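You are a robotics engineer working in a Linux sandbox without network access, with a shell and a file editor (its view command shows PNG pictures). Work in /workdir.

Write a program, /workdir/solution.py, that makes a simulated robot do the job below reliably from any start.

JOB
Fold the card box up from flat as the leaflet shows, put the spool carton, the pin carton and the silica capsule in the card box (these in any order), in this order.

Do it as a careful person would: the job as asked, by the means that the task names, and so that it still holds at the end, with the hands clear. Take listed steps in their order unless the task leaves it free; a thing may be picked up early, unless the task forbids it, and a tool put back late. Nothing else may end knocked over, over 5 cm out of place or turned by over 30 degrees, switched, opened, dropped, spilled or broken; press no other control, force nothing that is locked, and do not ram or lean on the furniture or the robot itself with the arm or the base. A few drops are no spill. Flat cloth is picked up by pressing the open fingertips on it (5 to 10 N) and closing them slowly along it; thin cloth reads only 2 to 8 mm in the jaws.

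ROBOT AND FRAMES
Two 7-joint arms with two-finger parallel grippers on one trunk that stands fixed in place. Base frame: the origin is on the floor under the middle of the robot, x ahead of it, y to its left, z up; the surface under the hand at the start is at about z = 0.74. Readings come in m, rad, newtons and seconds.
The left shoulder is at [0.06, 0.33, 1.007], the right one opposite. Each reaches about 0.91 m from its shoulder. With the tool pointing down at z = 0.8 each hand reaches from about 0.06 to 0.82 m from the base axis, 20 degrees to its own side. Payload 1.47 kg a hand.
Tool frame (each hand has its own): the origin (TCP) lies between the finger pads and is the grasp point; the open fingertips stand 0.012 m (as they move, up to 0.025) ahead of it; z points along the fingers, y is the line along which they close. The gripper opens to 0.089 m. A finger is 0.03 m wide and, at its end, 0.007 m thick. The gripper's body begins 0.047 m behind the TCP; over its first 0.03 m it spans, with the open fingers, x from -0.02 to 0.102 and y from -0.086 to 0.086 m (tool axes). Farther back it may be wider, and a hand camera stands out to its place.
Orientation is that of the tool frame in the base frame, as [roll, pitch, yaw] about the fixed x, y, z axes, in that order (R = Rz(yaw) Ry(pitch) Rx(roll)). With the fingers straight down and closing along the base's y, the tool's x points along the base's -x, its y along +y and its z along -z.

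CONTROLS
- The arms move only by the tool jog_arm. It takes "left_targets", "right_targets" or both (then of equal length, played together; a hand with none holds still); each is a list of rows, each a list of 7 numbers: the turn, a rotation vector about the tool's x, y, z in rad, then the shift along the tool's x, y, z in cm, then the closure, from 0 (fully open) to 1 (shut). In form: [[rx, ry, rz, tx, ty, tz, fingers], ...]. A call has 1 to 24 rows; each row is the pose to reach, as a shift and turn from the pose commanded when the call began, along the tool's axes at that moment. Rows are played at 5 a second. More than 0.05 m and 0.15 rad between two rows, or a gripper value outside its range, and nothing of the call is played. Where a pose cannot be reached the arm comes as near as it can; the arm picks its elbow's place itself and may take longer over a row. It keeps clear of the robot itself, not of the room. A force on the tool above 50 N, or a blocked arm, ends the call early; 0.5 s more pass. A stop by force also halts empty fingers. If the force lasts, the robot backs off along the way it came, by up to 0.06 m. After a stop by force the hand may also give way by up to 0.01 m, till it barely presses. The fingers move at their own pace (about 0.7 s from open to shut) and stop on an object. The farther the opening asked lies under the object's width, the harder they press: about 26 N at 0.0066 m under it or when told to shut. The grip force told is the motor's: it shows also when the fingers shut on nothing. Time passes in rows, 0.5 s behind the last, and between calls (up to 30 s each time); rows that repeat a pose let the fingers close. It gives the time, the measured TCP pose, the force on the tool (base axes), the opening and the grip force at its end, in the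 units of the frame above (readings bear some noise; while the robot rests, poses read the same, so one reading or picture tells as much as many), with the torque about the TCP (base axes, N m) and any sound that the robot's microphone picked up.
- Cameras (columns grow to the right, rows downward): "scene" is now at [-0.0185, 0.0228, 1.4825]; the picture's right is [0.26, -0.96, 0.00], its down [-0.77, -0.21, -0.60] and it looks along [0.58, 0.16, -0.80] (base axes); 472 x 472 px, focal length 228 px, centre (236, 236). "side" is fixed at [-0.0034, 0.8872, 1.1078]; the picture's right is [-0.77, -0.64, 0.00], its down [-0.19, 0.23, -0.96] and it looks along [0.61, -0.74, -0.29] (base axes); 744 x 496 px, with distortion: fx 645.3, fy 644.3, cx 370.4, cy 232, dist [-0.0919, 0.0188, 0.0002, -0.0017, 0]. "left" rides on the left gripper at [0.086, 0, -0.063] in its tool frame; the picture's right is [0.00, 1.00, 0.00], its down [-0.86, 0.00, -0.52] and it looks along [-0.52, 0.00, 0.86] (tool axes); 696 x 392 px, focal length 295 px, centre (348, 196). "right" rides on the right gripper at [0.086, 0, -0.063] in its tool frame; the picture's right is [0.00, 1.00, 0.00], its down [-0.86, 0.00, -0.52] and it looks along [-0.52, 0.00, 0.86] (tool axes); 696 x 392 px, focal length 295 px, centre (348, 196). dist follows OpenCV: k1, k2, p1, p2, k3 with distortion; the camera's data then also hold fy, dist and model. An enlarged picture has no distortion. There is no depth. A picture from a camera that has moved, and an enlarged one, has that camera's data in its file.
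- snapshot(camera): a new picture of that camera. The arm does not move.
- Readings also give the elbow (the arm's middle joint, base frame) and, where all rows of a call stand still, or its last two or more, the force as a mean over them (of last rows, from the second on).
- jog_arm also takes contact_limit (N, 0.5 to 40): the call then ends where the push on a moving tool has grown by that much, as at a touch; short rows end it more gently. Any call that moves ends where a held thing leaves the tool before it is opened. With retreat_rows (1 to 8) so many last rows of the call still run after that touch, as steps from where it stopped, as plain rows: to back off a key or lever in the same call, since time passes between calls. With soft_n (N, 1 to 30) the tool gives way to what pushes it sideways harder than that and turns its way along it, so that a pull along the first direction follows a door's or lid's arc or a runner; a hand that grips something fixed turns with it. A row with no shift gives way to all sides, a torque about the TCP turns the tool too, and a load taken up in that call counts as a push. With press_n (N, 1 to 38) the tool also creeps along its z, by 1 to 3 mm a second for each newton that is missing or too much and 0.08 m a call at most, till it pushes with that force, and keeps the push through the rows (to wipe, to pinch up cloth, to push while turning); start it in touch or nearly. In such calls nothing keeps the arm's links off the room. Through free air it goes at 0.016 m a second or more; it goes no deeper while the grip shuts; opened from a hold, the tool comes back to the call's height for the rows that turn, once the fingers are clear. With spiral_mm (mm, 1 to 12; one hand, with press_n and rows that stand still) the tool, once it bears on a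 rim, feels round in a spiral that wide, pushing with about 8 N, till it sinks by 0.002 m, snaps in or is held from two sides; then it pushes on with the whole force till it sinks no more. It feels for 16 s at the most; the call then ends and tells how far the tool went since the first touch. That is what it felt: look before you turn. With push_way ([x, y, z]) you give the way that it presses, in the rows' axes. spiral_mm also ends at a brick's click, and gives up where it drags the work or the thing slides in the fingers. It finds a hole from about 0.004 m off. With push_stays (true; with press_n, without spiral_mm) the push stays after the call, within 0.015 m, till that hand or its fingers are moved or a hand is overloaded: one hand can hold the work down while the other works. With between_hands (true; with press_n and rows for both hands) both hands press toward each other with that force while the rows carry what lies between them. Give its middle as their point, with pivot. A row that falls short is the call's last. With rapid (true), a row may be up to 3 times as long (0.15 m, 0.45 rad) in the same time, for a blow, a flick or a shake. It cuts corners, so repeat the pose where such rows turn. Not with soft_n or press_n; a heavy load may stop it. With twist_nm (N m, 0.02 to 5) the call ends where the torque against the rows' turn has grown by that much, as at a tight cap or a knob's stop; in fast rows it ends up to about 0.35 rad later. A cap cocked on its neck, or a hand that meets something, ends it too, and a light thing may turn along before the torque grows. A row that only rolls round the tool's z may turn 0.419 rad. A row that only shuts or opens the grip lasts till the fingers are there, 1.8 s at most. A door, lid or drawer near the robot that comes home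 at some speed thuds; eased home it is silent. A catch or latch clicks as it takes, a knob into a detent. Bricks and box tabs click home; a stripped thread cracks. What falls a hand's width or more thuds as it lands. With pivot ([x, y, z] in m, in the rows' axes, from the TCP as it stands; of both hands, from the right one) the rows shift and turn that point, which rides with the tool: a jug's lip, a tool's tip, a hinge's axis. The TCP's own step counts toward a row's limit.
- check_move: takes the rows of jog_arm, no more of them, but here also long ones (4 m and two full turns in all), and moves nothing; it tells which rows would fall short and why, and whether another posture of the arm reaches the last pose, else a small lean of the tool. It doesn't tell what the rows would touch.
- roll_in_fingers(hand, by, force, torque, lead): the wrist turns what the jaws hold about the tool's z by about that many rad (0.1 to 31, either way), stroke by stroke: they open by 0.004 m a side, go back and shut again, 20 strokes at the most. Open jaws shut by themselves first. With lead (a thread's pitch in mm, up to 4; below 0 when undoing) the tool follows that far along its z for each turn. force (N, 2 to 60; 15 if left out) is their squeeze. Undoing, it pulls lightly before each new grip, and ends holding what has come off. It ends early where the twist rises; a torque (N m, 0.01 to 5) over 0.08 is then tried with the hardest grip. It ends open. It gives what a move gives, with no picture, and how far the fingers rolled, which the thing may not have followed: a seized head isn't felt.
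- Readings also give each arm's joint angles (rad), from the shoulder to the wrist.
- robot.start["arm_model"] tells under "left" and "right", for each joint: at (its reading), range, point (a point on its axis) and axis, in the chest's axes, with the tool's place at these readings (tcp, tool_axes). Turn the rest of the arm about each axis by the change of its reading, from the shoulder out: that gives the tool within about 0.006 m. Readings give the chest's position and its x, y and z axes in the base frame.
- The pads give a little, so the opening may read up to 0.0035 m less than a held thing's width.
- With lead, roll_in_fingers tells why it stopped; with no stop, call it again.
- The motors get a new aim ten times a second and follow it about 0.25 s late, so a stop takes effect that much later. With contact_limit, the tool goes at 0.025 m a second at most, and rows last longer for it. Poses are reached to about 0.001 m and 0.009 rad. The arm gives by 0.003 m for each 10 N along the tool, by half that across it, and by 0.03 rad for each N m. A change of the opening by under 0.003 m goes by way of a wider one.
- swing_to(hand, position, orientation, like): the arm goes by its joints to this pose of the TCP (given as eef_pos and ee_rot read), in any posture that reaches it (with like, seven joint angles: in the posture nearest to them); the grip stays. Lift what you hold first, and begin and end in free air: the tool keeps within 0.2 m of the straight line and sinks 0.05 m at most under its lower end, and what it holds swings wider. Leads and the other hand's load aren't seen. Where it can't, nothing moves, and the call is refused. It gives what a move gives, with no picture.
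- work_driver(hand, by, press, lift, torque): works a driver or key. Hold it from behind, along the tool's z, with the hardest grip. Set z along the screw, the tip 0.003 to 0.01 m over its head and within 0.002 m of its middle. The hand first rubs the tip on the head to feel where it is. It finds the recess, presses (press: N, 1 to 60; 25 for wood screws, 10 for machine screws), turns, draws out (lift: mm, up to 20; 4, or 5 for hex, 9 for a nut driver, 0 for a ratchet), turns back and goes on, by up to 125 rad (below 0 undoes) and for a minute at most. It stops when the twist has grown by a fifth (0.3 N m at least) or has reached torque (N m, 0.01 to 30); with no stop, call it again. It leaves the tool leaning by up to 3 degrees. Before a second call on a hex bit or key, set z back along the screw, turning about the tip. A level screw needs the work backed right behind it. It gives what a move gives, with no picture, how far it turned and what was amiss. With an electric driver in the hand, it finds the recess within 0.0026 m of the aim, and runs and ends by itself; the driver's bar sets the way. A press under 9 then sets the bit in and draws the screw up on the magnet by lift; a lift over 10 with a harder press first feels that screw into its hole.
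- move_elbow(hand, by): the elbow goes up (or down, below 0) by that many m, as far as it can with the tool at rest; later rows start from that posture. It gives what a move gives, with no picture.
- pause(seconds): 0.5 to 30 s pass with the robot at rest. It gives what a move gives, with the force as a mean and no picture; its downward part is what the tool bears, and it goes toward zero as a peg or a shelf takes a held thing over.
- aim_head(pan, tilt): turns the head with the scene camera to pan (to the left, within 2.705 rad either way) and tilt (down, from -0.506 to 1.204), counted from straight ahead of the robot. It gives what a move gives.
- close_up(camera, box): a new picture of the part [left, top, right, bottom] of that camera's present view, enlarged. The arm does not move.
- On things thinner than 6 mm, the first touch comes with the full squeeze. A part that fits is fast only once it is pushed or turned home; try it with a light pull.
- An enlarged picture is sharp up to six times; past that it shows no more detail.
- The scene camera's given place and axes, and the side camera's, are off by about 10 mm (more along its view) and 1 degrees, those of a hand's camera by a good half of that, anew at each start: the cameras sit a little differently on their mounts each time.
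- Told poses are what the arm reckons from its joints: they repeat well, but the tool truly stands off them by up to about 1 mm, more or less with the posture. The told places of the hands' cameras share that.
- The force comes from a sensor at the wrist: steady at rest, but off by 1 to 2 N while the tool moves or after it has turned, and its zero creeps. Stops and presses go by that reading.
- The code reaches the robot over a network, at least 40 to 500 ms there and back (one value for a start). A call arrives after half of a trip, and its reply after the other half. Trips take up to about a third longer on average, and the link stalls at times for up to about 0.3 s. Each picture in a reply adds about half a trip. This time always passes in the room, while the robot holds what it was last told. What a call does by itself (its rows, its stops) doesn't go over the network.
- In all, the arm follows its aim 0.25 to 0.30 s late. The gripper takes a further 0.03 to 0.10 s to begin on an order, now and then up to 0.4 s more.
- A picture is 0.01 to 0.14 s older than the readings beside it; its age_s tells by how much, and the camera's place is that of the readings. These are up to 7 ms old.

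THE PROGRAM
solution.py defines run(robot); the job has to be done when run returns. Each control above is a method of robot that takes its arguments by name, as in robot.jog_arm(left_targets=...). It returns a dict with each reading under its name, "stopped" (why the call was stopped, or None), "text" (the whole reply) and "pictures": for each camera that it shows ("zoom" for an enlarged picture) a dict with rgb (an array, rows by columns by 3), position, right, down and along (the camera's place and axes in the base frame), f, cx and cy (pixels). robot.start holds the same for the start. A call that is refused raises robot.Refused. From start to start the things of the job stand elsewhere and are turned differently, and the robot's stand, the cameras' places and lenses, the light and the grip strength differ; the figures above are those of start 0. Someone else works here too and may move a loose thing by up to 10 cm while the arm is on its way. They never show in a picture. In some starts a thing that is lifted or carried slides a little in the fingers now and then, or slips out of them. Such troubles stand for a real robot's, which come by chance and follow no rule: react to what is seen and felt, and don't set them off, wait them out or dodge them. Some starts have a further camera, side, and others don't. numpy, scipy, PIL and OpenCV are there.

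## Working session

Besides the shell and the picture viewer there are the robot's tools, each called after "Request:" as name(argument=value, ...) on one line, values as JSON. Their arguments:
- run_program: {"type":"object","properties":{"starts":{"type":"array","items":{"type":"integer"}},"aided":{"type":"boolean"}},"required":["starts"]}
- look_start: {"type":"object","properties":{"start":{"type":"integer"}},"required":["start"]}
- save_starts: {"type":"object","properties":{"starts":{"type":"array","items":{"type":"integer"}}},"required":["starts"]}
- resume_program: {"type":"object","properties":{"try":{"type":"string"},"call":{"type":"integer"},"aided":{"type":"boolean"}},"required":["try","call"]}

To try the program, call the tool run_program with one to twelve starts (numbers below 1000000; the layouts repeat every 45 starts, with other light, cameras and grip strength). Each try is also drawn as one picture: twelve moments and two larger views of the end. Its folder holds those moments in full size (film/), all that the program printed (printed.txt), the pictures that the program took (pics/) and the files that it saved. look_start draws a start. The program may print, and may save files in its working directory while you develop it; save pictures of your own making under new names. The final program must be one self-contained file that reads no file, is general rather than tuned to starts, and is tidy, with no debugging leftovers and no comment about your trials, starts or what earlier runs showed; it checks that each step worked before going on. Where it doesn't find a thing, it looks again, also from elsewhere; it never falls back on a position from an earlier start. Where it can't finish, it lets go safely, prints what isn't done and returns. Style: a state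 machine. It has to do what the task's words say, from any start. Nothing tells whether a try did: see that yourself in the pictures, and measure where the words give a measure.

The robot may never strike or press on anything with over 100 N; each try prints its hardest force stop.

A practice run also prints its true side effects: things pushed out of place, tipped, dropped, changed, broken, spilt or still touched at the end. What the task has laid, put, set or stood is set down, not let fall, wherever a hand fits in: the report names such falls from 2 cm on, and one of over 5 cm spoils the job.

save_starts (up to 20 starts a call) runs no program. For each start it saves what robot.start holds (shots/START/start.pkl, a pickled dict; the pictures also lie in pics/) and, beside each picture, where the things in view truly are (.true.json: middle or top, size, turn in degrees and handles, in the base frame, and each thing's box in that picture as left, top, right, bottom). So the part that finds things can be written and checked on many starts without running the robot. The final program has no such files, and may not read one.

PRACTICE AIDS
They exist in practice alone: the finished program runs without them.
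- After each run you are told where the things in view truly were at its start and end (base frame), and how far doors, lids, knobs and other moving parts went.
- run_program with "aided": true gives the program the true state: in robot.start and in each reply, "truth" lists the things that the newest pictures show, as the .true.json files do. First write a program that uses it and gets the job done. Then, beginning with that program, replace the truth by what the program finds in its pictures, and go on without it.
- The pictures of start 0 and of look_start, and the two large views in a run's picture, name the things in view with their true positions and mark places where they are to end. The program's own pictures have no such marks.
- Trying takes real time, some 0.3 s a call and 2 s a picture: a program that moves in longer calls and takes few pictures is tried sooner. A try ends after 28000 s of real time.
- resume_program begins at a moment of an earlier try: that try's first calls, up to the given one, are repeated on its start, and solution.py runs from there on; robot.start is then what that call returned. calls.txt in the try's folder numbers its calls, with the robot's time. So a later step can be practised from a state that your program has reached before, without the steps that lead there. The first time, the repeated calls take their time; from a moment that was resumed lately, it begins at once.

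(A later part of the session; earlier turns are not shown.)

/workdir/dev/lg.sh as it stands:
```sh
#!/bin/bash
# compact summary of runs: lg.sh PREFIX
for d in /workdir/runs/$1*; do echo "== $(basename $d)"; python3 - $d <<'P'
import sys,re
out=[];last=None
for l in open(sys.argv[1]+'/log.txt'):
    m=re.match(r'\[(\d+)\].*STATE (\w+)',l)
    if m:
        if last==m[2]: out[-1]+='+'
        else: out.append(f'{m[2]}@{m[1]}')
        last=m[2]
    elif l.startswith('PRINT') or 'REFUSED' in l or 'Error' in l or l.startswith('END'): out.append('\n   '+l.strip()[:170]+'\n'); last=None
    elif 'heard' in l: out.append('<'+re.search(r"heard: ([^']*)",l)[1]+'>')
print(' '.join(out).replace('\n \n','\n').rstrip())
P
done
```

Request:
run_program(starts=[21,34,3,17], aided=true)

```text
start 21: the program ran to its end; ended at 1576 s after 900 calls; force stops 0; side effects: none; picture: runs/034_start21/film.png
truly, at the start (base frame, m): card box middle [0.568, -0.058, 0.741], turned 116.0 degrees; spool carton middle [0.578, 0.271, 0.756], turned 64.0 degrees; card box inside top [0.564, -0.06, 0.743], turned 116.0 degrees; pin carton middle [0.489, -0.368, 0.756], turned 5.0 degrees; silica capsule middle [0.554, -0.367, 0.757], turned -127.0 degrees; card box right outer wall middle [0.506, 0.067, 0.741], turned to 0.0 degrees (shut 90.0, open 0.0); card box right wall top middle [0.491, 0.098, 0.741], turned to 0.0 degrees (shut 90.0, open 0.0); card box right back ear middle [0.422, 0.02, 0.741], turned to 0.0 degrees (shut 90.0, open 0.0); card box right inner wall middle [0.476, 0.129, 0.741], turned to 0.0 degrees (shut 90.0, open 0.0); card box right front ear middle [0.595, 0.105, 0.741], turned to 0.0 degrees (shut 90.0, open 0.0); card box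 back wall middle [0.48, -0.102, 0.741], turned to 0.0 degrees (shut 90.0, open 0.0); card box front wall middle [0.656, -0.015, 0.741], turned to 0.0 degrees (shut 90.0, open 0.0); card box left back ear middle [0.541, -0.222, 0.741], turned to 0.0 degrees (shut 90.0, open 0.0); card box left outer wall middle [0.63, -0.184, 0.741], turned to 0.0 degrees (shut 90.0, open 0.0); card box left front ear middle [0.714, -0.137, 0.741], turned to 0.0 degrees (shut 90.0, open 0.0); card box left wall top middle [0.645, -0.215, 0.741], turned to 0.0 degrees (shut 90.0, open 0.0)
truly, at the end (base frame, m): card box middle [0.421, 0.039, 0.741], turned -90.0 degrees; spool carton middle [0.421, 0.086, 0.759], turned 90.0 degrees; card box inside top [0.425, 0.039, 0.743], turned -90.0 degrees; pin carton middle [0.421, -0.01, 0.759], turned 90.0 degrees; silica capsule middle [0.42, 0.038, 0.762], turned 3.0 degrees; stop post middle [0.456, 0.595, 0.786], turned -90.0 degrees; punch holder middle [0.456, 0.655, 0.76], turned -90.0 degrees; top plate middle [0.636, 0.655, 0.751], turned -90.0 degrees; card box left wall top middle [0.421, 0.144, 0.804], turned to 91.8 degrees (shut 90.0, open 0.0); card box left front ear middle [0.384, 0.144, 0.773], turned to 89.6 degrees (shut 90.0, open 0.0); card box left outer wall middle [0.421, 0.147, 0.773], turned to 89.5 degrees (shut 90.0, open 0.0); card box left inner wall middle [0.421, 0.14, 0.773], turned to 87.6 degrees (shut 90.0, open 0.0); card box left back ear middle [0.459, 0.144, 0.773], turned to 89.6 degrees (shut 90.0, open 0.0)
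truly, parts that move: card box right outer wall turns from 90 (shut) to 0 (open) degrees: 0 at the start, 0 to 90.4 on the way, 89.5 at the end; card box right wall top turns from 90 (shut) to 0 (open) degrees: 0 at the start, 0 to 91.5 on the way, 91 at the end; card box right back ear turns from 90 (shut) to 0 (open) degrees: 0 at the start, -58.5 to 155.7 on the way, 89.6 at the end; card box right inner wall turns from 90 (shut) to 0 (open) degrees: 0 at the start, 0 to 109.7 on the way, 88.3 at the end; card box right front ear turns from 90 (shut) to 0 (open) degrees: 0 at the start, -54 to 148.7 on the way, 89.6 at the end; card box back wall turns from 90 (shut) to 0 (open) degrees: 0 at the start, 0 to 155 on the way, 87.6 at the end; card box front wall turns from 90 (shut) to 0 (open) degrees: 0 at the start, 0 to 153.6 on the way, 87.7 at the end; card box left back ear turns from 90 (shut) to 0 (open) degrees: 0 at the start, -58.5 to 155.5 on the way, 89.6 at the end

start 34: the program ran to its end; ended at 1619 s after 1094 calls; force stops 0; side effects: sample drier was dropped, not set down; silica capsule was let fall 8 cm into its place; picture: runs/034_start34/film.png
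truly, at the start (base frame, m): card box middle [0.594, -0.18, 0.741], turned 95.0 degrees; spool carton middle [0.68, 0.214, 0.756], turned 158.0 degrees; card box inside top [0.59, -0.181, 0.743], turned 95.0 degrees; pin carton middle [0.764, -0.298, 0.756], turned 144.0 degrees; silica capsule middle [0.738, -0.416, 0.757], turned 59.0 degrees; card box back wall middle [0.496, -0.189, 0.741], turned to 0.0 degrees (shut 90.0, open 0.0); card box left back ear middle [0.51, -0.323, 0.741], turned to 0.0 degrees (shut 90.0, open 0.0); card box right back ear middle [0.486, -0.055, 0.741], turned to 0.0 degrees (shut 90.0, open 0.0); card box right inner wall middle [0.576, 0.028, 0.741], turned to 0.0 degrees (shut 90.0, open 0.0); card box right wall top middle [0.579, -0.006, 0.741], turned to 0.0 degrees (shut 90.0, open 0.0); card box left outer wall middle [0.606, -0.32, 0.741], turned to 0.0 degrees (shut 90.0, open 0.0); card box right outer wall middle [0.582, -0.041, 0.741], turned to 0.0 degrees (shut 90.0, open 0.0); card box left wall top middle [0.609, -0.355, 0.741], turned to 0.0 degrees (shut 90.0, open 0.0); card box left inner wall middle [0.612, -0.389, 0.741], turned to 0.0 degrees (shut 90.0, open 0.0)
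truly, at the end (base frame, m): card box middle [0.433, 0.03, 0.741], turned -79.0 degrees; spool carton middle [0.706, 0.168, 0.756], turned 72.0 degrees; card box inside top [0.437, 0.031, 0.743], turned -79.0 degrees; pin carton middle [0.691, -0.089, 0.756], turned 116.0 degrees; silica capsule middle [0.564, 0.103, 0.757], turned -149.0 degrees; stop post middle [0.506, 0.545, 0.786], turned -90.0 degrees; round punch middle [0.506, 0.605, 0.767], turned -90.0 degrees; punch holder middle [0.506, 0.605, 0.76], turned -90.0 degrees; card box left wall top middle [0.413, 0.133, 0.804], turned to 90.7 degrees (shut 90.0, open 0.0); top plate middle [0.686, 0.605, 0.751], turned -90.0 degrees; card box left outer wall middle [0.412, 0.137, 0.773], turned to 89.5 degrees (shut 90.0, open 0.0); card box left front ear middle [0.376, 0.126, 0.773], turned to 89.6 degrees (shut 90.0, open 0.0); card box left back ear middle [0.45, 0.141, 0.773], turned to 89.6 degrees (shut 90.0, open 0.0); card box left inner wall middle [0.413, 0.13, 0.773], turned to 88.7 degrees (shut 90.0, open 0.0)
truly, parts that move: card box back wall turns from 90 (shut) to 0 (open) degrees: 0 at the start, 0 to 153 on the way, 87.3 at the end; card box left back ear turns from 90 (shut) to 0 (open) degrees: 0 at the start, -51.6 to 158.1 on the way, 89.6 at the end; card box right back ear turns from 90 (shut) to 0 (open) degrees: 0 at the start, -51.6 to 153.7 on the way, 89.6 at the end; card box right inner wall turns from 90 (shut) to 0 (open) degrees: 0 at the start, 0 to 108.8 on the way, 87.7 at the end; card box right wall top turns from 90 (shut) to 0 (open) degrees: 0 at the start, 0 to 91.8 on the way, 91.6 at the end; card box left outer wall turns from 90 (shut) to 0 (open) degrees: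 0 at the start, 0 to 90.4 on the way, 89.5 at the end; card box right outer wall turns from 90 (shut) to 0 (open) degrees: 0 at the start, -0.1 to 90.4 on the way, 89.5 at the end; card box left wall top turns from 90 (shut) to 0 (open) degrees: 0 at the start, 0 to 90.7 on the way, 90.7 at the end

start 3: the program ran to its end; ended at 1762 s after 1046 calls; force stops 0; side effects: none; picture: runs/034_start3/film.png
truly, at the start (base frame, m): card box middle [0.5, -0.112, 0.741], turned 68.0 degrees; spool carton middle [0.502, 0.307, 0.756], turned -100.0 degrees; card box inside top [0.496, -0.11, 0.743], turned 68.0 degrees; pin carton middle [0.418, -0.407, 0.756], turned 79.0 degrees; silica capsule middle [0.534, -0.359, 0.757], turned 162.0 degrees; card box left inner wall middle [0.421, -0.305, 0.741], turned to 0.0 degrees (shut 90.0, open 0.0); card box left wall top middle [0.434, -0.273, 0.741], turned to 0.0 degrees (shut 90.0, open 0.0); card box left outer wall middle [0.447, -0.241, 0.741], turned to 0.0 degrees (shut 90.0, open 0.0); card box left front ear middle [0.539, -0.273, 0.741], turned to 0.0 degrees (shut 90.0, open 0.0); card box right back ear middle [0.461, 0.05, 0.741], turned to 0.0 degrees (shut 90.0, open 0.0); card box left back ear middle [0.359, -0.2, 0.741], turned to 0.0 degrees (shut 90.0, open 0.0); card box back wall middle [0.409, -0.074, 0.741], turned to 0.0 degrees (shut 90.0, open 0.0); card box right outer wall middle [0.553, 0.018, 0.741], turned to 0.0 degrees (shut 90.0, open 0.0); card box front wall middle [0.591, -0.149, 0.741], turned to 0.0 degrees (shut 90.0, open 0.0); card box right wall top middle [0.566, 0.05, 0.741], turned to 0.0 degrees (shut 90.0, open 0.0); card box right inner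 wall middle [0.579, 0.082, 0.741], turned to 0.0 degrees (shut 90.0, open 0.0)
truly, at the end (base frame, m): card box middle [0.464, 0.043, 0.741], turned -97.0 degrees; spool carton middle [0.494, 0.112, 0.788], turned -7.0 degrees; card box inside top [0.468, 0.042, 0.743], turned -97.0 degrees; pin carton middle [0.576, -0.225, 0.756], turned -79.0 degrees; silica capsule middle [0.623, 0.022, 0.76], turned -53.0 degrees; stop post middle [0.456, 0.595, 0.786], turned -90.0 degrees; round punch middle [0.456, 0.655, 0.767], turned -90.0 degrees; punch holder middle [0.456, 0.655, 0.76], turned -90.0 degrees; top plate middle [0.636, 0.655, 0.751], turned -90.0 degrees; card box left front ear middle [0.44, 0.152, 0.773], turned to 89.6 degrees (shut 90.0, open 0.0); card box left wall top middle [0.478, 0.147, 0.804], turned to 91.7 degrees (shut 90.0, open 0.0); card box left outer wall middle [0.478, 0.151, 0.773], turned to 89.5 degrees (shut 90.0, open 0.0)
truly, parts that move: card box left inner wall turns from 90 (shut) to 0 (open) degrees: 0 at the start, 0 to 109.4 on the way, 87.7 at the end; card box left wall top turns from 90 (shut) to 0 (open) degrees: 0 at the start, 0 to 91.9 on the way, 91.7 at the end; card box left outer wall turns from 90 (shut) to 0 (open) degrees: 0 at the start, 0 to 90.4 on the way, 89.5 at the end; card box left front ear turns from 90 (shut) to 0 (open) degrees: 0 at the start, -50.7 to 150.8 on the way, 89.6 at the end; card box right back ear turns from 90 (shut) to 0 (open) degrees: 0 at the start, -55.1 to 155.4 on the way, 89.5 at the end; card box left back ear turns from 90 (shut) to 0 (open) degrees: 0 at the start, -55.1 to 154.5 on the way, 89.5 at the end; card box back wall turns from 90 (shut) to 0 (open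) degrees: 0 at the start, 0 to 154 on the way, 84.8 at the end; card box right outer wall turns from 90 (shut) to 0 (open) degrees: 0 at the start, -0.1 to 90.4 on the way, 89.5 at the end

start 17: the program ran to its end; ended at 1705 s after 1205 calls; force stops 0; side effects: sample pin was dropped, not set down; pin carton was let fall 7 cm into its place; picture: runs/034_start17/film.png
truly, at the start (base frame, m): card box middle [0.528, 0.085, 0.741], turned 118.0 degrees; spool carton middle [0.504, 0.339, 0.756], turned 17.0 degrees; card box inside top [0.524, 0.083, 0.743], turned 118.0 degrees; pin carton middle [0.418, -0.368, 0.756], turned -28.0 degrees; silica capsule middle [0.471, -0.257, 0.757], turned 26.0 degrees; card box left back ear middle [0.507, -0.08, 0.741], turned to 0.0 degrees (shut 90.0, open 0.0); card box right outer wall middle [0.461, 0.208, 0.741], turned to 0.0 degrees (shut 90.0, open 0.0); card box right back ear middle [0.378, 0.158, 0.741], turned to 0.0 degrees (shut 90.0, open 0.0); card box right wall top middle [0.444, 0.239, 0.741], turned to 0.0 degrees (shut 90.0, open 0.0); card box right inner wall middle [0.428, 0.269, 0.741], turned to 0.0 degrees (shut 90.0, open 0.0); card box back wall middle [0.441, 0.038, 0.741], turned to 0.0 degrees (shut 90.0, open 0.0); card box right front ear middle [0.549, 0.25, 0.741], turned to 0.0 degrees (shut 90.0, open 0.0); card box left wall top middle [0.611, -0.069, 0.741], turned to 0.0 degrees (shut 90.0, open 0.0); card box left outer wall middle [0.595, -0.038, 0.741], turned to 0.0 degrees (shut 90.0, open 0.0); card box left inner wall middle [0.628, -0.099, 0.741], turned to 0.0 degrees (shut 90.0, open 0.0); card box front wall middle [0.614, 0.132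, 0.741], turned to 0.0 degrees (shut 90.0, open 0.0)
truly, at the end (base frame, m): card box middle [0.439, 0.142, 0.741], turned -83.0 degrees; spool carton middle [0.661, 0.185, 0.756], turned -98.0 degrees; card box inside top [0.443, 0.143, 0.743], turned -83.0 degrees; pin carton middle [0.452, 0.063, 0.759], turned -67.0 degrees; silica capsule middle [0.455, 0.134, 0.76], turned -72.0 degrees; stop post middle [0.456, 0.645, 0.786], turned -90.0 degrees; round punch middle [0.456, 0.705, 0.767], turned -90.0 degrees; punch holder middle [0.456, 0.705, 0.76], turned -90.0 degrees; card box left wall top middle [0.426, 0.247, 0.804], turned to 90.9 degrees (shut 90.0, open 0.0); card box left front ear middle [0.388, 0.242, 0.773], turned to 89.6 degrees (shut 90.0, open 0.0); card box left outer wall middle [0.425, 0.25, 0.773], turned to 89.5 degrees (shut 90.0, open 0.0); card box left inner wall middle [0.426, 0.243, 0.773], turned to 88.4 degrees (shut 90.0, open 0.0); card box left back ear middle [0.463, 0.252, 0.773], turned to 89.6 degrees (shut 90.0, open 0.0); top plate middle [0.636, 0.705, 0.751], turned -90.0 degrees; card box front wall middle [0.372, 0.134, 0.773], turned to 87.8 degrees (shut 90.0, open 0.0)
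truly, parts that move: card box left back ear turns from 90 (shut) to 0 (open) degrees: 0 at the start, -53.2 to 156.4 on the way, 89.6 at the end; card box right outer wall turns from 90 (shut) to 0 (open) degrees: 0 at the start, 0 to 90.4 on the way, 89.5 at the end; card box right back ear turns from 90 (shut) to 0 (open) degrees: 0 at the start, -53.2 to 156.5 on the way, 89.6 at the end; card box right wall top turns from 90 (shut) to 0 (open) degrees: 0 at the start, 0 to 91.3 on the way, 91.2 at the end; card box right inner wall turns from 90 (shut) to 0 (open) degrees: 0 at the start, 0 to 109.7 on the way, 88.2 at the end; card box back wall turns from 90 (shut) to 0 (open) degrees: 0 at the start, 0 to 153.4 on the way, 87.3 at the end; card box right front ear turns from 90 (shut) to 0 (open) degrees: 0 at the start, -52.6 to 149.4 on the way, 89.6 at the end; card box left wall top turns from 90 (shut) to 0 (open) degrees: 0 at the start, 0 to 91.1 on the way, 90.9 at the end
```

```bash
cd /workdir && ls runs | tail -8 && dev/lg.sh 034 2>&1 | head -150
```

```text
033_start2021
033_start3029
033_start4034
033_start5011
034_start17
034_start21
034_start3
034_start34
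== 034_start17
survey@0 make_room@27++ slide@65+++ fold_wall@87 make_room@108 turn_box@113+ fold_wall@126 make_room@144 fold_ear@149++++ raise_end@226++ roll_end@259 <click, click>+ <click, click>+ pack@317 
   PRINT pack: DROP spool carton d=0.007
 pack@336+ 
   PRINT pack: DROP pin carton d=-0.015
 pack@373 
   PRINT pack: the pin carton had to be drawn clear first
 pack@387 
   PRINT pack: the pin carton had to be drawn clear first
 pack@400 
   PRINT pack: the pin carton had to be drawn clear first
 pack@413+ 
   PRINT pack: DROP silica capsule d=-0.015
 pack@429 
   PRINT pack: the silica capsule is not to be seen
 pack@446 
   PRINT pack: the silica capsule is not to be seen
 pack@463 
   PRINT pack: the silica capsule is not to be seen
 pack@480 
   PRINT pack: the silica capsule is not to be seen
 pack@497 
   PRINT pack: the silica capsule is not to be seen
 pack@514 
   PRINT pack: the silica capsule is not to be seen
   PRINT Gave up at 'pack' (last trouble: the silica capsule is not to be seen). Not done: putting the silica capsule in.
   PRINT ROUND [('spo', [44.0, -4.0, 19.0], 180), ('pin', [-72.0, 3.0, 19.0], 90), ('sil', [-4.0, 8.0, 20.0], 180)]
   PRINT out the pin carton had to be drawn clear first
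   PRINT out a finger met something beside the spool carton
   PRINT out the pin carton had to be drawn clear first
   PRINT out a finger met something beside the spool carton
   PRINT out the pin carton had to be drawn clear first
   PRINT out a finger met something beside the spool carton
 pack@599 
   PRINT pack: the silica capsule is not to be seen
 pack@618 
   PRINT pack: the silica capsule is not to be seen
 pack@637 
   PRINT pack: the silica capsule is not to be seen
 pack@656 
   PRINT pack: the silica capsule is not to be seen
 pack@675 
   PRINT pack: the silica capsule is not to be seen
 pack@694 
   PRINT pack: the silica capsule is not to be seen
 pack@713 
   PRINT pack: the silica capsule is not to be seen
 pack@732 
   PRINT pack: the silica capsule is not to be seen
 pack@751 
   PRINT pack: the silica capsule is not to be seen
 pack@770 
   PRINT pack: the silica capsule is not to be seen
 pack@789 
   PRINT pack: the silica capsule is not to be seen
 pack@808 
   PRINT pack: the silica capsule is not to be seen
 pack@827 
   PRINT pack: the silica capsule is not to be seen
 pack@846 
   PRINT pack: the silica capsule is not to be seen
   PRINT Gave up at 'pack' (last trouble: the silica capsule is not to be seen). Not done: putting the spool carton in, putting the pin carton in, putting the silica capsule
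   PRINT ROUND [('spo', [46.0, -5.0, 19.0], 180), ('pin', [-76.0, 4.0, 19.0], 90), ('sil', [-6.0, 11.0, 20.0], 180)]
   PRINT out the pin carton had to be drawn clear first
   PRINT out a finger met something beside the spool carton
   PRINT out the pin carton had to be drawn clear first
   PRINT out a finger met something beside the spool carton
   PRINT out the pin carton had to be drawn clear first
 pack@938 
   PRINT pack: the silica capsule is not to be seen
 pack@958 
   PRINT pack: the silica capsule is not to be seen
 pack@977 
   PRINT pack: the silica capsule is not to be seen
 pack@996 
   PRINT pack: the silica capsule is not to be seen
 pack@1015 
   PRINT pack: the silica capsule is not to be seen
 pack@1034 
   PRINT pack: the silica capsule is not to be seen
 pack@1053 
   PRINT pack: the silica capsule is not to be seen
 pack@1072 
   PRINT pack: the silica capsule is not to be seen
 pack@1091 
   PRINT pack: the silica capsule is not to be seen
 pack@1110 
   PRINT pack: the silica capsule is not to be seen
 pack@1129 
   PRINT pack: the silica capsule is not to be seen
 pack@1148 
   PRINT pack: the silica capsule is not to be seen
 pack@1167 
   PRINT pack: the silica capsule is not to be seen
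 pack@1186 
   PRINT pack: the silica capsule is not to be seen
   PRINT Gave up at 'pack' (last trouble: the silica capsule is not to be seen). Not done: putting the spool carton in, putting the pin carton in, putting the silica capsule
   PRINT ROUND [('spo', [14.0, 226.0, 16.0], 180), ('pin', [-80.0, 3.0, 19.0], 90), ('sil', [-10.0, 15.0, 20.0], 180)]
   END 1205 1705.1 real 1544
== 034_start21
survey@0 make_room@27 slide@31++ fold_wall@47 make_room@68 turn_box@73+ fold_wall@86 make_room@104 fold_ear@109++++ raise_end@186++ roll_end@219 <click, click>+ <click, click>+ pack@278 
   PRINT pack: DROP spool carton d=-0.002
 pack@297+ 
   PRINT pack: DROP pin carton d=0.011
 pack@340 
   PRINT pack: the pin carton had to be drawn clear first
 pack@353+ 
   PRINT pack: DROP silica capsule d=0.022
 pack@387+ check@413 
   PRINT The box is folded and holds the spool carton, the pin carton and the silica capsule.
   PRINT ROUND [('spo', [47.0, -2.0, 19.0], 0), ('pin', [-47.0, -1.0, 19.0], 90), ('sil', [11.0, -1.0, 20.0], 0)]
 pack@471 
   PRINT pack: DROP spool carton d=-0.019
 pack@487+ 
   PRINT pack: DROP pin carton d=-0.003
 pack@530 
   PRINT pack: the pin carton had to be drawn clear first
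 pack@550+ 
   PRINT pack: DROP silica capsule d=-0.018
 pack@584 
   PRINT pack: the silica capsule had to be drawn clear first
 pack@604 
   PRINT pack: the silica capsule had to be drawn clear first
 pack@622 
   PRINT pack: the silica capsule had to be drawn clear first
 pack@640+ check@642 
   PRINT The box is folded and holds the spool carton, the pin carton and the silica capsule.
   PRINT ROUND [('spo', [47.0, -0.0, 19.0], 0), ('pin', [-48.0, 2.0, 19.0], 0), ('sil', [6.0, 25.0, 22.0], 88)]
   PRINT out the silica capsule had to be drawn clear first
   PRINT out a finger met something beside the spool carton
   PRINT out the silica capsule had to be drawn clear first
 pack@762 
   PRINT pack: DROP spool carton d=0.016
 pack@778+ 
   PRINT pack: DROP pin carton d=0.006
 pack@814+ 
   PRINT pack: DROP silica capsule d=0.015
 pack@855+ check@895 
   PRINT The box is folded and holds the spool carton, the pin carton and the silica capsule.
   PRINT ROUND [('spo', [47.0, 0.0, 19.0], 180), ('pin', [-49.0, 0.0, 19.0], 180), ('sil', [-1.0, -1.0, 22.0], 88)]
   END 900 1576.3 real 1352
== 034_start3
survey@0 make_room@27+ slide@48++ fold_wall@64 make_room@85 turn_box@90+ fold_wall@103 make_room@121 fold_ear@126++++ raise_end@203++ roll_end@236 <click, click>+ <click, click>+ pack@293 
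   PRINT pack: DROP spool carton d=-0.019
 pack@312+ 
   PRINT pack: DROP pin carton d=0.014
 pack@356+ 
   PRINT pack: DROP silica capsule d=0.023
 pack@391+ check@417 
   PRINT The box is folded and holds the spool carton, the pin carton and the silica capsule.
```

```bash
cd /workdir && sed -n 1,520p dev/main.py
```

```text
"""Folds the card box up from flat and puts the two cartons and the capsule into it.

The flat blank is slid over the table's front edge so that a finger gets under a long
wall. Lengths are in metres and angles in degrees. In the box's own frame u runs along
its length to the robot's left, v away from the robot and z up from the table.
"""
import re
from collections import Counter
from itertools import product

import cv2
import numpy as np
from scipy.optimize import least_squares
from scipy.spatial.transform import Rotation

TABLE_Z = 0.74
AHEAD, LEFT, UP = np.eye(3)
SIDE = {"left": 1, "right": -1}
OTHER = {"left": "right", "right": "left"}
FRONT, BACK = -1, 1

OPEN = 0.0888                       # widest opening of a gripper
FINGER = 0.015                      # half the width of a finger
CLEAR = 0.17                        # height from which a hand may swing over the work

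CARD = 0.0032                       # thickness of the card
WALL, WALL_EDGE = 0.0666, 0.1298    # creases and edges of the blank, from its middle
EAR, EAR_TIP = 0.1049, 0.1678
OUTER, TOP, INNER, INNER_EDGE = 0.1083, 0.1713, 0.1781, 0.2403
RIM = TOP - OUTER + CARD            # height of the folded box

CAPSULE = "silica capsule"
ITEMS = {                           # length, width, height; tint; place along u in the box
    "spool carton": {"size": (0.108, 0.032, 0.032), "tint": (-0.37, 0.64), "place": 0.047},
    "pin carton": {"size": (0.080, 0.032, 0.032), "tint": (-0.55, -0.33), "place": -0.047},
    CAPSULE: {"size": (0.040, 0.040, 0.034), "tint": (0.63, -0.82), "place": 0.0},
}
CAP_HEIGHT = 0.010


class Setback(Exception):
    """A step did not go as planned."""


# ---------------------------------------------------------------- geometry

def cos(angle):
    return np.cos(np.radians(angle))


def sin(angle):
    return np.sin(np.radians(angle))


def unit(vector):
    return np.asarray(vector, float) / np.linalg.norm(vector)


def level(angle):
    """The level direction with this bearing."""
    return AHEAD * cos(angle) + LEFT * sin(angle)


COMPASS = np.array([level(angle) for angle in range(0, 360, 10)])


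def bearing(vector):
    return np.degrees(np.arctan2(vector[1], vector[0]))


def wrap(angle, period=360):
    return (angle + period / 2) % period - period / 2


def span(start, end, step):
    return np.linspace(start, end, 2 + int(abs(end - start) / step))


def rotation(axis, angle):
    return Rotation.from_rotvec(unit(axis) * np.radians(angle)).as_matrix()


def tool_axes(fingers, camera):
    """Tool orientation with the fingers along one direction and the camera toward another."""
    z = unit(fingers)
    x = unit(camera - z * (camera @ z))
    return np.column_stack([x, np.cross(z, x), z])


def beyond(local, half_length, half_width):
    """How far points lie outside a rectangle round their origin; below 0 within it."""
    past = np.abs(local[..., :2]) - [half_length, half_width]
    return np.linalg.norm(np.maximum(past, 0), axis=-1) + np.minimum(past.max(axis=-1), 0)


class Pose:
    """Place and axes of a tool, with the opening of its fingers."""

    def __init__(self, place, axes, width):
        self.place, self.axes, self.width = np.asarray(place, float), axes, width

    @classmethod
    def of_tips(cls, point, axes, width=0.0, corner=0):
        """The pose with the fingertips' middle (or their corner on the +x or -x side) at a point."""
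        ahead = np.sqrt(0.055 ** 2 - (width / 2 - 0.0089) ** 2) - 0.030
        return cls(point - axes @ [corner * FINGER, 0, ahead], axes, width)

    def shifted(self, by):
        return Pose(self.place + by, self.axes, self.width)

    def raised(self, by):
        return self.shifted(UP * by)

    def opened(self, width):
        return Pose(self.place, self.axes, width)

    def turned(self, pivot, axis, angle):
        turn = rotation(axis, angle)
        return Pose(pivot + turn @ (self.place - pivot), turn @ self.axes, self.width)

    def fingers(self):
        """The corners of a block round each finger."""
        sections = ((0.028, -0.002, 0.012), (0.0, -0.002, 0.02), (-0.035, -0.012, 0.035))
        return [np.array([self.place + self.axes @ [x, side * (self.width / 2 + y), z]
                          for z, *ys in sections for y in ys for x in (-0.018, 0.018)]) for side in (-1, 1)]

    def clearance(self, points):
        """How far the nearest of these points is from the fingers, the gap between them and the gripper's body."""
        x, y, z = ((points - self.place) @ self.axes).T
        thickness = np.interp(z, [-0.047, -0.01, 0.016, 0.024], [0.035, 0.016, 0.013, 0.007])
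        fingers = np.max([abs(x) - FINGER, abs(y) - self.width / 2 - thickness, z - 0.025], axis=0)
        body = np.max([abs(x - 0.045) - 0.065, abs(y) - 0.086, z + 0.047], axis=0)
        return min(fingers.min(), body.min())

    def turn_to(self, other):
        return Rotation.from_matrix(self.axes.T @ other.axes).as_rotvec()

    def toward(self, other, part):
        return Pose(self.place + (other.place - self.place) * part,
                    self.axes @ Rotation.from_rotvec(self.turn_to(other) * part).as_matrix(),
                    self.width + (other.width - self.width) * part)


# ---------------------------------------------------------------- the box and the items

class Panel:
    """A flat piece of the blank, hinged to its parent by a crease."""

    def __init__(self, corners, parent=None, outward=None, crease=0.0):
        self.parent, self.outward, self.crease = parent, outward, crease
        corners = np.column_stack([corners, np.zeros(len(corners))])
        faces = np.array([-UP, UP])[:, None] * CARD / 2
        self.solid = (corners + faces).reshape(-1, 3)
        points, tangents = [], []
        for start, end in zip(corners, np.roll(corners, -1, axis=0)):
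            count = max(1, round(np.linalg.norm(end - start) / 0.008))
            points += [start + (end - start) * (i + 0.5) / count for i in range(count)]
            tangents += [unit(end - start) * 0.001] * count
        points = np.array(points)
        # For each point of the edge: lower face, upper face, a step along the edge, the panel's middle.
        self.edge = np.stack([*(points + faces), points + faces[0] + tangents,
                              np.broadcast_to(corners.mean(0), points.shape)], axis=1)


def make_panels():
    def strip(start, end, half):
        return np.array([(start, -half), (end, -half), (end, half), (start, half)])

    panels = {"floor": Panel(strip(-OUTER, OUTER, WALL))}
    ear = np.array([(EAR, 0.070), (0.164, 0.070), (EAR_TIP, 0.074), (EAR_TIP, 0.1125),
                    (0.1435, 0.125), (EAR, 0.128)])
    for wall in (FRONT, BACK):
        panels["wall", wall] = Panel(strip(WALL, WALL_EDGE, EAR)[:, ::-1] * wall, "floor", (0, wall, 0), WALL)
    for end in SIDE.values():
        out = (end, 0, 0)
        for wall in (FRONT, BACK):
            panels["ear", end, wall] = Panel(ear * [end, wall], ("wall", wall), out, EAR)
        panels["outer", end] = Panel(strip(OUTER, TOP, 0.0682) * end, "floor", out, OUTER)
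        panels["top", end] = Panel(strip(TOP, INNER, 0.064) * end, ("outer", end), out, TOP)
        panels["inner", end] = Panel(strip(INNER, INNER_EDGE, 0.0613) * end, ("top", end), out, INNER)
    return panels


PANELS = make_panels()
CREASES = [name for name, panel in PANELS.items() if panel.parent]


class Box:
    """Where the box lies ("x", "y", "yaw") and how far each crease is folded."""

    def __init__(self, values):
        self.values = {**dict.fromkeys(CREASES, 0.0), **values}
        self.centre = np.array([self["x"], self["y"], TABLE_Z])
        self.u, self.v = level(self["yaw"] + 90), level(self["yaw"])
        self.axes = np.column_stack([self.u, self.v, UP])

    def __getitem__(self, name):
        return self.values[name]

    def but(self, changes):
        return Box({**self.values, **changes})

    def toward(self, other, part):
        return self.but({key: self[key] + (other[key] - self[key]) * part for key in ("x", "y", "yaw")})

    def facing_robot(self):
        """The same box, named so that its front wall is the one nearer to the robot."""
        if abs(wrap(self["yaw"])) <= 90:
            return self.but({"yaw": wrap(self["yaw"])})
        swapped = {(name[0], *(-sign for sign in name[1:])): self[name] for name in CREASES}
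        return self.but({**swapped, "yaw": wrap(self["yaw"], 180)})

    def point(self, u, v, z):
        return self.centre + self.axes @ [u, v, z]

    def local(self, points):
        return (points - self.centre) @ self.axes

    def folded(self, part):
        """The "solid" or the "edge" points of every panel, in the base frame."""
        frames = {"floor": (self.axes, self.point(0, 0, CARD / 2))}
        for name in CREASES:
            panel, angle = PANELS[name], self[name]
            out = np.array(panel.outward)
            lift = np.outer(UP, out) - np.outer(out, UP)
            fold = np.eye(3) + sin(angle) * lift + (1 - cos(angle)) * lift @ lift
            axes, origin = frames[panel.parent]
            frames[name] = (axes @ fold, origin + axes @ (out - fold @ out) * panel.crease)
        return [getattr(PANELS[name], part) @ axes.T + origin for name, (axes, origin) in frames.items()]


class Item:
    """A thing to pack: its middle and its axes, which run along its length, across it and to its top."""

    def __init__(self, name, middle, axes):
        self.name, self.middle, self.axes = name, middle, axes
        self.length, self.width, self.height = ITEMS[name]["size"]

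    def shifted(self, by):
        return Item(self.name, self.middle + by, self.axes)

    def carried(self, start, end):
        """The item after the tool that holds it has gone from one pose to another."""
        turn = end.axes @ start.axes.T
        return Item(self.name, end.place + turn @ (self.middle - start.place), turn @ self.axes)

    def solid(self, coloured=False):
        """Points on its edges; with coloured, only on the part that bears its tint."""
        if self.name == CAPSULE:
            plan = COMPASS * self.width / 2
        else:
            plan = np.array([(x * self.length, y * self.width, 0) for x in span(-0.5, 0.5, 0.15) for y in (-0.5, 0.5)])
        depth = CAP_HEIGHT if coloured and self.name == CAPSULE else self.height
        return self.middle + (np.concatenate([plan, plan - UP * depth]) + UP * self.height / 2) @ self.axes.T

    def foot(self):
        """The point under its middle that is level with its lowest corner."""
        return np.array([*self.middle[:2], self.solid()[:, 2].min()])

    def slope(self):
        return 0.0 if self.name == CAPSULE else np.degrees(np.arcsin(min(1, abs(self.axes[2, 0]))))

    def across(self):
        """The directions, not too steep, along which the fingers can close on it."""
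        ways = (COMPASS if self.name == CAPSULE else np.array([LEFT, -LEFT, UP, -UP])) @ self.axes.T
        return ways[np.abs(ways[:, 2]) < 0.75]

    def distance(self, points):
        """Level distance of points from it."""
        return beyond((points - self.middle) @ rotation(UP, bearing(self.axes[:, 0])), self.length / 2, self.width / 2)


# ---------------------------------------------------------------- pictures

def sample(image, pixels):
    """The image's values at these (column, row) places; 0 outside it."""
    grid = (pixels.reshape(len(pixels), -1, 2) - 0.5).astype(np.float32)
    return cv2.remap(image.astype(np.float32), grid, None, cv2.INTER_LINEAR).reshape(pixels.shape[:-1])


def disc(radius):
    return cv2.getStructuringElement(cv2.MORPH_ELLIPSE, (2 * max(1, round(radius)) + 1,) * 2)


class Camera:
    """What has been learnt about a camera: how it is off its told place, and how the table looks in it."""

    def __init__(self, turn, shift):
        self.spread = np.repeat([turn, shift], 3)
        self.error = np.zeros(6)
        self.table_colour = self.table_light = None


class View:
    """A picture, with its pixels sorted by their tint: log red and log blue over green, less the table's.

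    The black fingers take on the tint of what is near them, so they count as neither card nor table.
    """

    def __init__(self, camera, picture, fingers):
        self.camera = camera
        self.place = np.array(picture["position"], float)
        self.axes = np.column_stack([picture["right"], picture["down"], picture["along"]])
        self.focal, self.centre = picture["f"], np.array([picture["cx"], picture["cy"]])
        logs = np.log(cv2.GaussianBlur(np.asarray(picture["rgb"], np.float32), (0, 0), 0.8) + 4)
        light, colour = logs.mean(axis=2), logs[..., ::2] - logs[..., 1:2]
        if camera.table_colour is None:
            lit = light > np.median(light) - 0.6
            greenest = np.argsort(colour[lit].sum(axis=1))[:lit.sum() // 14]
            camera.table_colour = np.median(colour[lit][greenest], axis=0)
            camera.table_light = np.median(light[lit][greenest])
        near = np.linalg.norm(colour - camera.table_colour, axis=2) < 0.04
        if near.mean() > 0.04:
            camera.table_colour = np.median(colour[near], axis=0)
        self.light, self.tint = light - camera.table_light, colour - camera.table_colour
        warmth = self.tint[..., 0] - self.tint[..., 1]
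        free = self.silhouette(fingers) == 0
        self.card = np.clip(warmth / 0.46, 0, 1) * (warmth < 0.95) * free
        self.table = (np.linalg.norm(self.tint, axis=2) < 0.09) & free
        if self.table.any():
            self.table &= self.light > np.median(self.light[self.table]) - 0.8

    def true_frame(self):
        error = self.camera.error
        return self.place + self.axes @ error[3:], self.axes @ Rotation.from_rotvec(error[:3]).as_matrix()

    def project(self, points):
        place, axes = self.true_frame()
        local = (points - place) @ axes
        return self.centre + self.focal * local[..., :2] / np.maximum(local[..., 2:], 0.01)

    def ground(self, pixels, height=0.0):
        """Where the rays through these pixels meet a level plane over the table."""
        place, axes = self.true_frame()
        rays = np.column_stack([(pixels - self.centre) / self.focal, np.ones(len(pixels))]) @ axes.T
        return place + rays * ((TABLE_Z + height - place[2]) / np.minimum(rays[:, 2:], -0.01))

    def scale(self, point):
        """Pixels per metre at a point."""
        return self.focal / np.linalg.norm(point - self.place)

    def silhouette(self, solids):
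        mask = np.zeros(self.light.shape, np.uint8)
        pixels = np.round((self.project(np.concatenate(solids)) - 0.5) * 16).astype(np.int32)
        for corners in np.split(pixels, np.cumsum([len(solid) for solid in solids])[:-1]):
            cv2.fillConvexPoly(mask, cv2.convexHull(corners), 1, shift=4)
        return mask


def search_box(box, views, creases):
    """Moves the box, and folds these creases, to where it covers most card and least else."""
    gains = [(np.where(view.card > 0.5, 1, np.where(view.table, -1, -0.1))
              / view.scale(box.centre) ** 2).astype(np.float32) for view in views]
    expected = box

    def merit(trial):
        solids = trial.folded("solid")
        cover = sum(gain[view.silhouette(solids) > 0].sum() for view, gain in zip(views, gains))
        return cover - 3e-6 * sum(abs(trial[name] - expected[name]) for name in creases)

    for size in (4, 2, 1):
        steps = {"x": 0.004 * size, "y": 0.004 * size, "yaw": 1.5 * size}
        for _ in range(40):
            best = max([box] + [box.but({key: box[key] + sign * step})
                                for key, step in steps.items() for sign in (-1, 1)], key=merit)
            if best is box:
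                break
            box = best
        for name in creases:
            box = max([box] + [box.but({name: angle}) for angle in range(-48, 110, 8)], key=merit)
    return box


def match_outline(box, view, reach):
    """Pairs points of the box's outline with the card's border in a view.

    Gives their indices among the edge points, their outward normals and the border's pixels.
    """
    pixels = view.project(np.concatenate(box.folded("edge")))
    normals = (pixels[:, 2] - pixels[:, 0])[:, ::-1] * [1, -1]
    normals /= np.linalg.norm(normals, axis=1, keepdims=True) + 1e-9
    out = np.einsum("nfi,ni->nf", pixels[:, :2] - pixels[:, 3:], normals)
    sign = np.sign(out.sum(axis=1, keepdims=True))
    normals, faces = normals * sign, np.argmax(out * sign, axis=1)
    rows = np.arange(len(faces))
    start = pixels[rows, faces]
    size = int(reach * view.scale(box.centre)) + 5
    profile = sample(view.card, start[:, None] + normals[:, None] * np.arange(-size, size + 1)[:, None]) - 0.5
    last = np.clip(np.argmax(np.cumsum(profile, axis=1), axis=1), 2, 2 * size - 3)
    inside, outside = profile[rows, last], profile[rows, last + 1]
    border = start + normals * (last - size + inside / np.maximum(inside - outside, 1e-6))[:, None]
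    good = ((inside > 0) & (outside <= 0) & (profile[rows, last - 2] - profile[rows, last + 3] > 0.5)
            & (sample(view.silhouette(box.folded("solid")), start + 2.5 * normals) < 0.1)
            & np.all((border > 5) & (border < np.array(view.card.shape[::-1]) - 5), axis=1))
    return (rows[good], faces[good]), normals[good], border[good]


def fit_box(box, views, spreads, cameras=()):
    """Fits the box's outline to the views; also corrects the places of the cameras named."""
    spreads = {"x": 0.02, "y": 0.02, "yaw": 5.0, **spreads}
    start = np.concatenate([[box[key] for key in spreads], *(np.zeros(6) for _ in cameras)])
    spread = np.concatenate([list(spreads.values()), *(camera.spread for camera in cameras)])

    def apply(steps):
        values = start + steps * spread
        for camera, error in zip(cameras, values[len(spreads):].reshape(-1, 6)):
            camera.error = error
        return box.but(dict(zip(spreads, values)))

    def misses(steps):
        edges = np.concatenate(apply(steps).folded("edge"))
        gaps = np.concatenate([np.sum((view.project(edges[index]) - border) * normals, axis=1)
                               for view, (index, normals, border) in zip(views, matches)])
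        return np.concatenate([np.sign(gaps) * soft * np.sqrt(np.log1p((gaps / soft) ** 2)), 2 * steps])

    steps = np.zeros(len(start))
    for reach in (0.03, 0.015) * bool(cameras) + (0.012, 0.006, 0.003):
        matches = [match_outline(apply(steps), view, reach) for view in views]
        soft = reach * 400
        steps = least_squares(misses, steps, max_nfev=10).x
    return apply(steps)


def misfit(box, view):
    """The area in which a view gainsays the box: table where card should be, or its card elsewhere."""
    scale = view.scale(box.centre)
    drawn = view.silhouette(box.folded("solid"))
    card = cv2.morphologyEx((view.card > 0.5).astype(np.uint8), cv2.MORPH_OPEN, disc(0.002 * scale))
    labels = cv2.connectedComponents(card)[1]
    own = np.isin(labels, labels[(drawn & card) > 0])
    margin = disc(0.005 * scale)
    wrong = (own & (cv2.dilate(drawn, margin) == 0)) | (view.table & (cv2.erode(drawn, margin) > 0))
    return wrong.sum() / scale ** 2


def card_area(box, view):
    """The area in which a view shows card where the box should be."""
    return np.sum((view.card > 0.5) & (view.silhouette(box.folded("solid")) > 0)) / view.scale(box.centre) ** 2


def find_blank(view):
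    """The flat blank in a view of the table, or None."""
    count, labels, stats, _ = cv2.connectedComponentsWithStats(
        cv2.morphologyEx((view.card > 0.5).astype(np.uint8), cv2.MORPH_OPEN, disc(1)))
    if count < 2:
        return None
    pixels = np.argwhere(labels == 1 + np.argmax(stats[1:, cv2.CC_STAT_AREA]))[:, ::-1] + 0.5
    points = view.ground(pixels)[:, :2]
    x, y = points.mean(axis=0)
    across = np.linalg.eigh(np.cov(points.T))[1][:, 0]
    box = search_box(Box({"x": x, "y": y, "yaw": wrap(bearing(across), 180)}), [view], [])
    covered = view.card[view.silhouette(box.folded("solid")) > 0]
    return box if covered.size and covered.mean() > 0.6 else None


def patches(name, view, height=0.0):
    """The whole patches of an item's tint, largest first: (the item's middle if it lay flat, the patch's extents).

    Card in deep shade is nearly as orange as the capsule's cap, so dark pixels need more of that tint.
    """
    tint = np.array(ITEMS[name]["tint"])
    along = view.tint @ tint / (tint @ tint)
    across = np.linalg.norm(view.tint - along[..., None] * tint, axis=2)
    least = np.maximum(0.48, 0.43 - 0.2 * view.light) if name == CAPSULE else 0.3
    mask = ((along > least) & (across < 0.12 + 0.2 * along)).astype(np.uint8)
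    contours = cv2.findContours(cv2.morphologyEx(mask, cv2.MORPH_CLOSE, disc(3)), cv2.RETR_EXTERNAL,
                                cv2.CHAIN_APPROX_SIMPLE)[0]
    found = []
    for hull in sorted(map(cv2.convexHull, contours), key=cv2.contourArea, reverse=True)[:6]:
        pixels = hull[:, 0] + 0.5
        middle = view.ground(pixels, height + ITEMS[name]["size"][2] / 2).mean(axis=0)
        whole = np.all((pixels > 1) & (pixels < np.array(mask.shape[::-1]) - 1))
        if whole and 2.5e-4 < cv2.contourArea(hull) / view.scale(middle) ** 2 < 0.03 and np.hypot(*middle[:2]) < 1.1:
            found.append((middle, (pixels @ COMPASS[:, :2].T).max(axis=0)))
    return found


def fit_item(item, sights, flat):
    """Moves an item till it has these extents in these views. Gives it with the mean miss."""
    freedoms = np.eye(6)[[0, 1, 5] if flat else slice(None)]

    def moved(steps):
        shift, turn = np.split(steps @ freedoms, 2)
        return Item(item.name, item.middle + 0.02 * shift, Rotation.from_rotvec(0.4 * turn).as_matrix() @ item.axes)

    def misses(steps):
        points = moved(steps).solid(coloured=True)
        return np.concatenate([((view.project(points) @ COMPASS[:, :2].T).max(axis=0) - extents)
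                               / view.scale(item.middle) for view, extents in sights])

    fit = least_squares(misses, np.zeros(len(freedoms)), loss="soft_l1", f_scale=0.001, max_nfev=30)
    return moved(fit.x), np.sqrt(np.mean(fit.fun ** 2))


def find_item(name, view, height=0.0, slack=0.012):
    """The item in a view, taken to lie flat at this height over the table, or None."""
    fits = [fit_item(Item(name, middle, rotation(UP, yaw)), [(view, extents)], flat=True)
            for middle, extents in patches(name, view, height) for yaw in (0, 60, 120)]
    return min(fits + [(None, slack)], key=lambda fit: fit[1])[0]


def find_tumbled(name, views):
    """The item in several views, however it lies, or None."""
    seen = [(view, *found[0]) for view in views if (found := patches(name, view))]
    if len(seen) < 2:
        return None
    views, middles, extents = zip(*seen)

    def demerit(fit):
        bare = [(view.table | (view.card > 0.8))[view.silhouette([fit[0].solid()]) > 0] for view in views]
        return fit[1] + 0.003 * np.concatenate([*bare, [True]]).mean()

    fits = [fit_item(Item(name, np.mean(middles, axis=0), rotation(UP, yaw) @ rotation(LEFT, pitch)),
                     list(zip(views, extents)), flat=False) for yaw in (0, 60, 120) for pitch in (0, -70, 70)]
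    item, miss = min(fits, key=demerit)
    return item.shifted(UP * max(0, TABLE_Z + item.height / 2 - item.middle[2])) if miss < 0.007 else None


def front_edge(views):
    """How far ahead the table begins, as seen from above it; None if no view shows that."""
```

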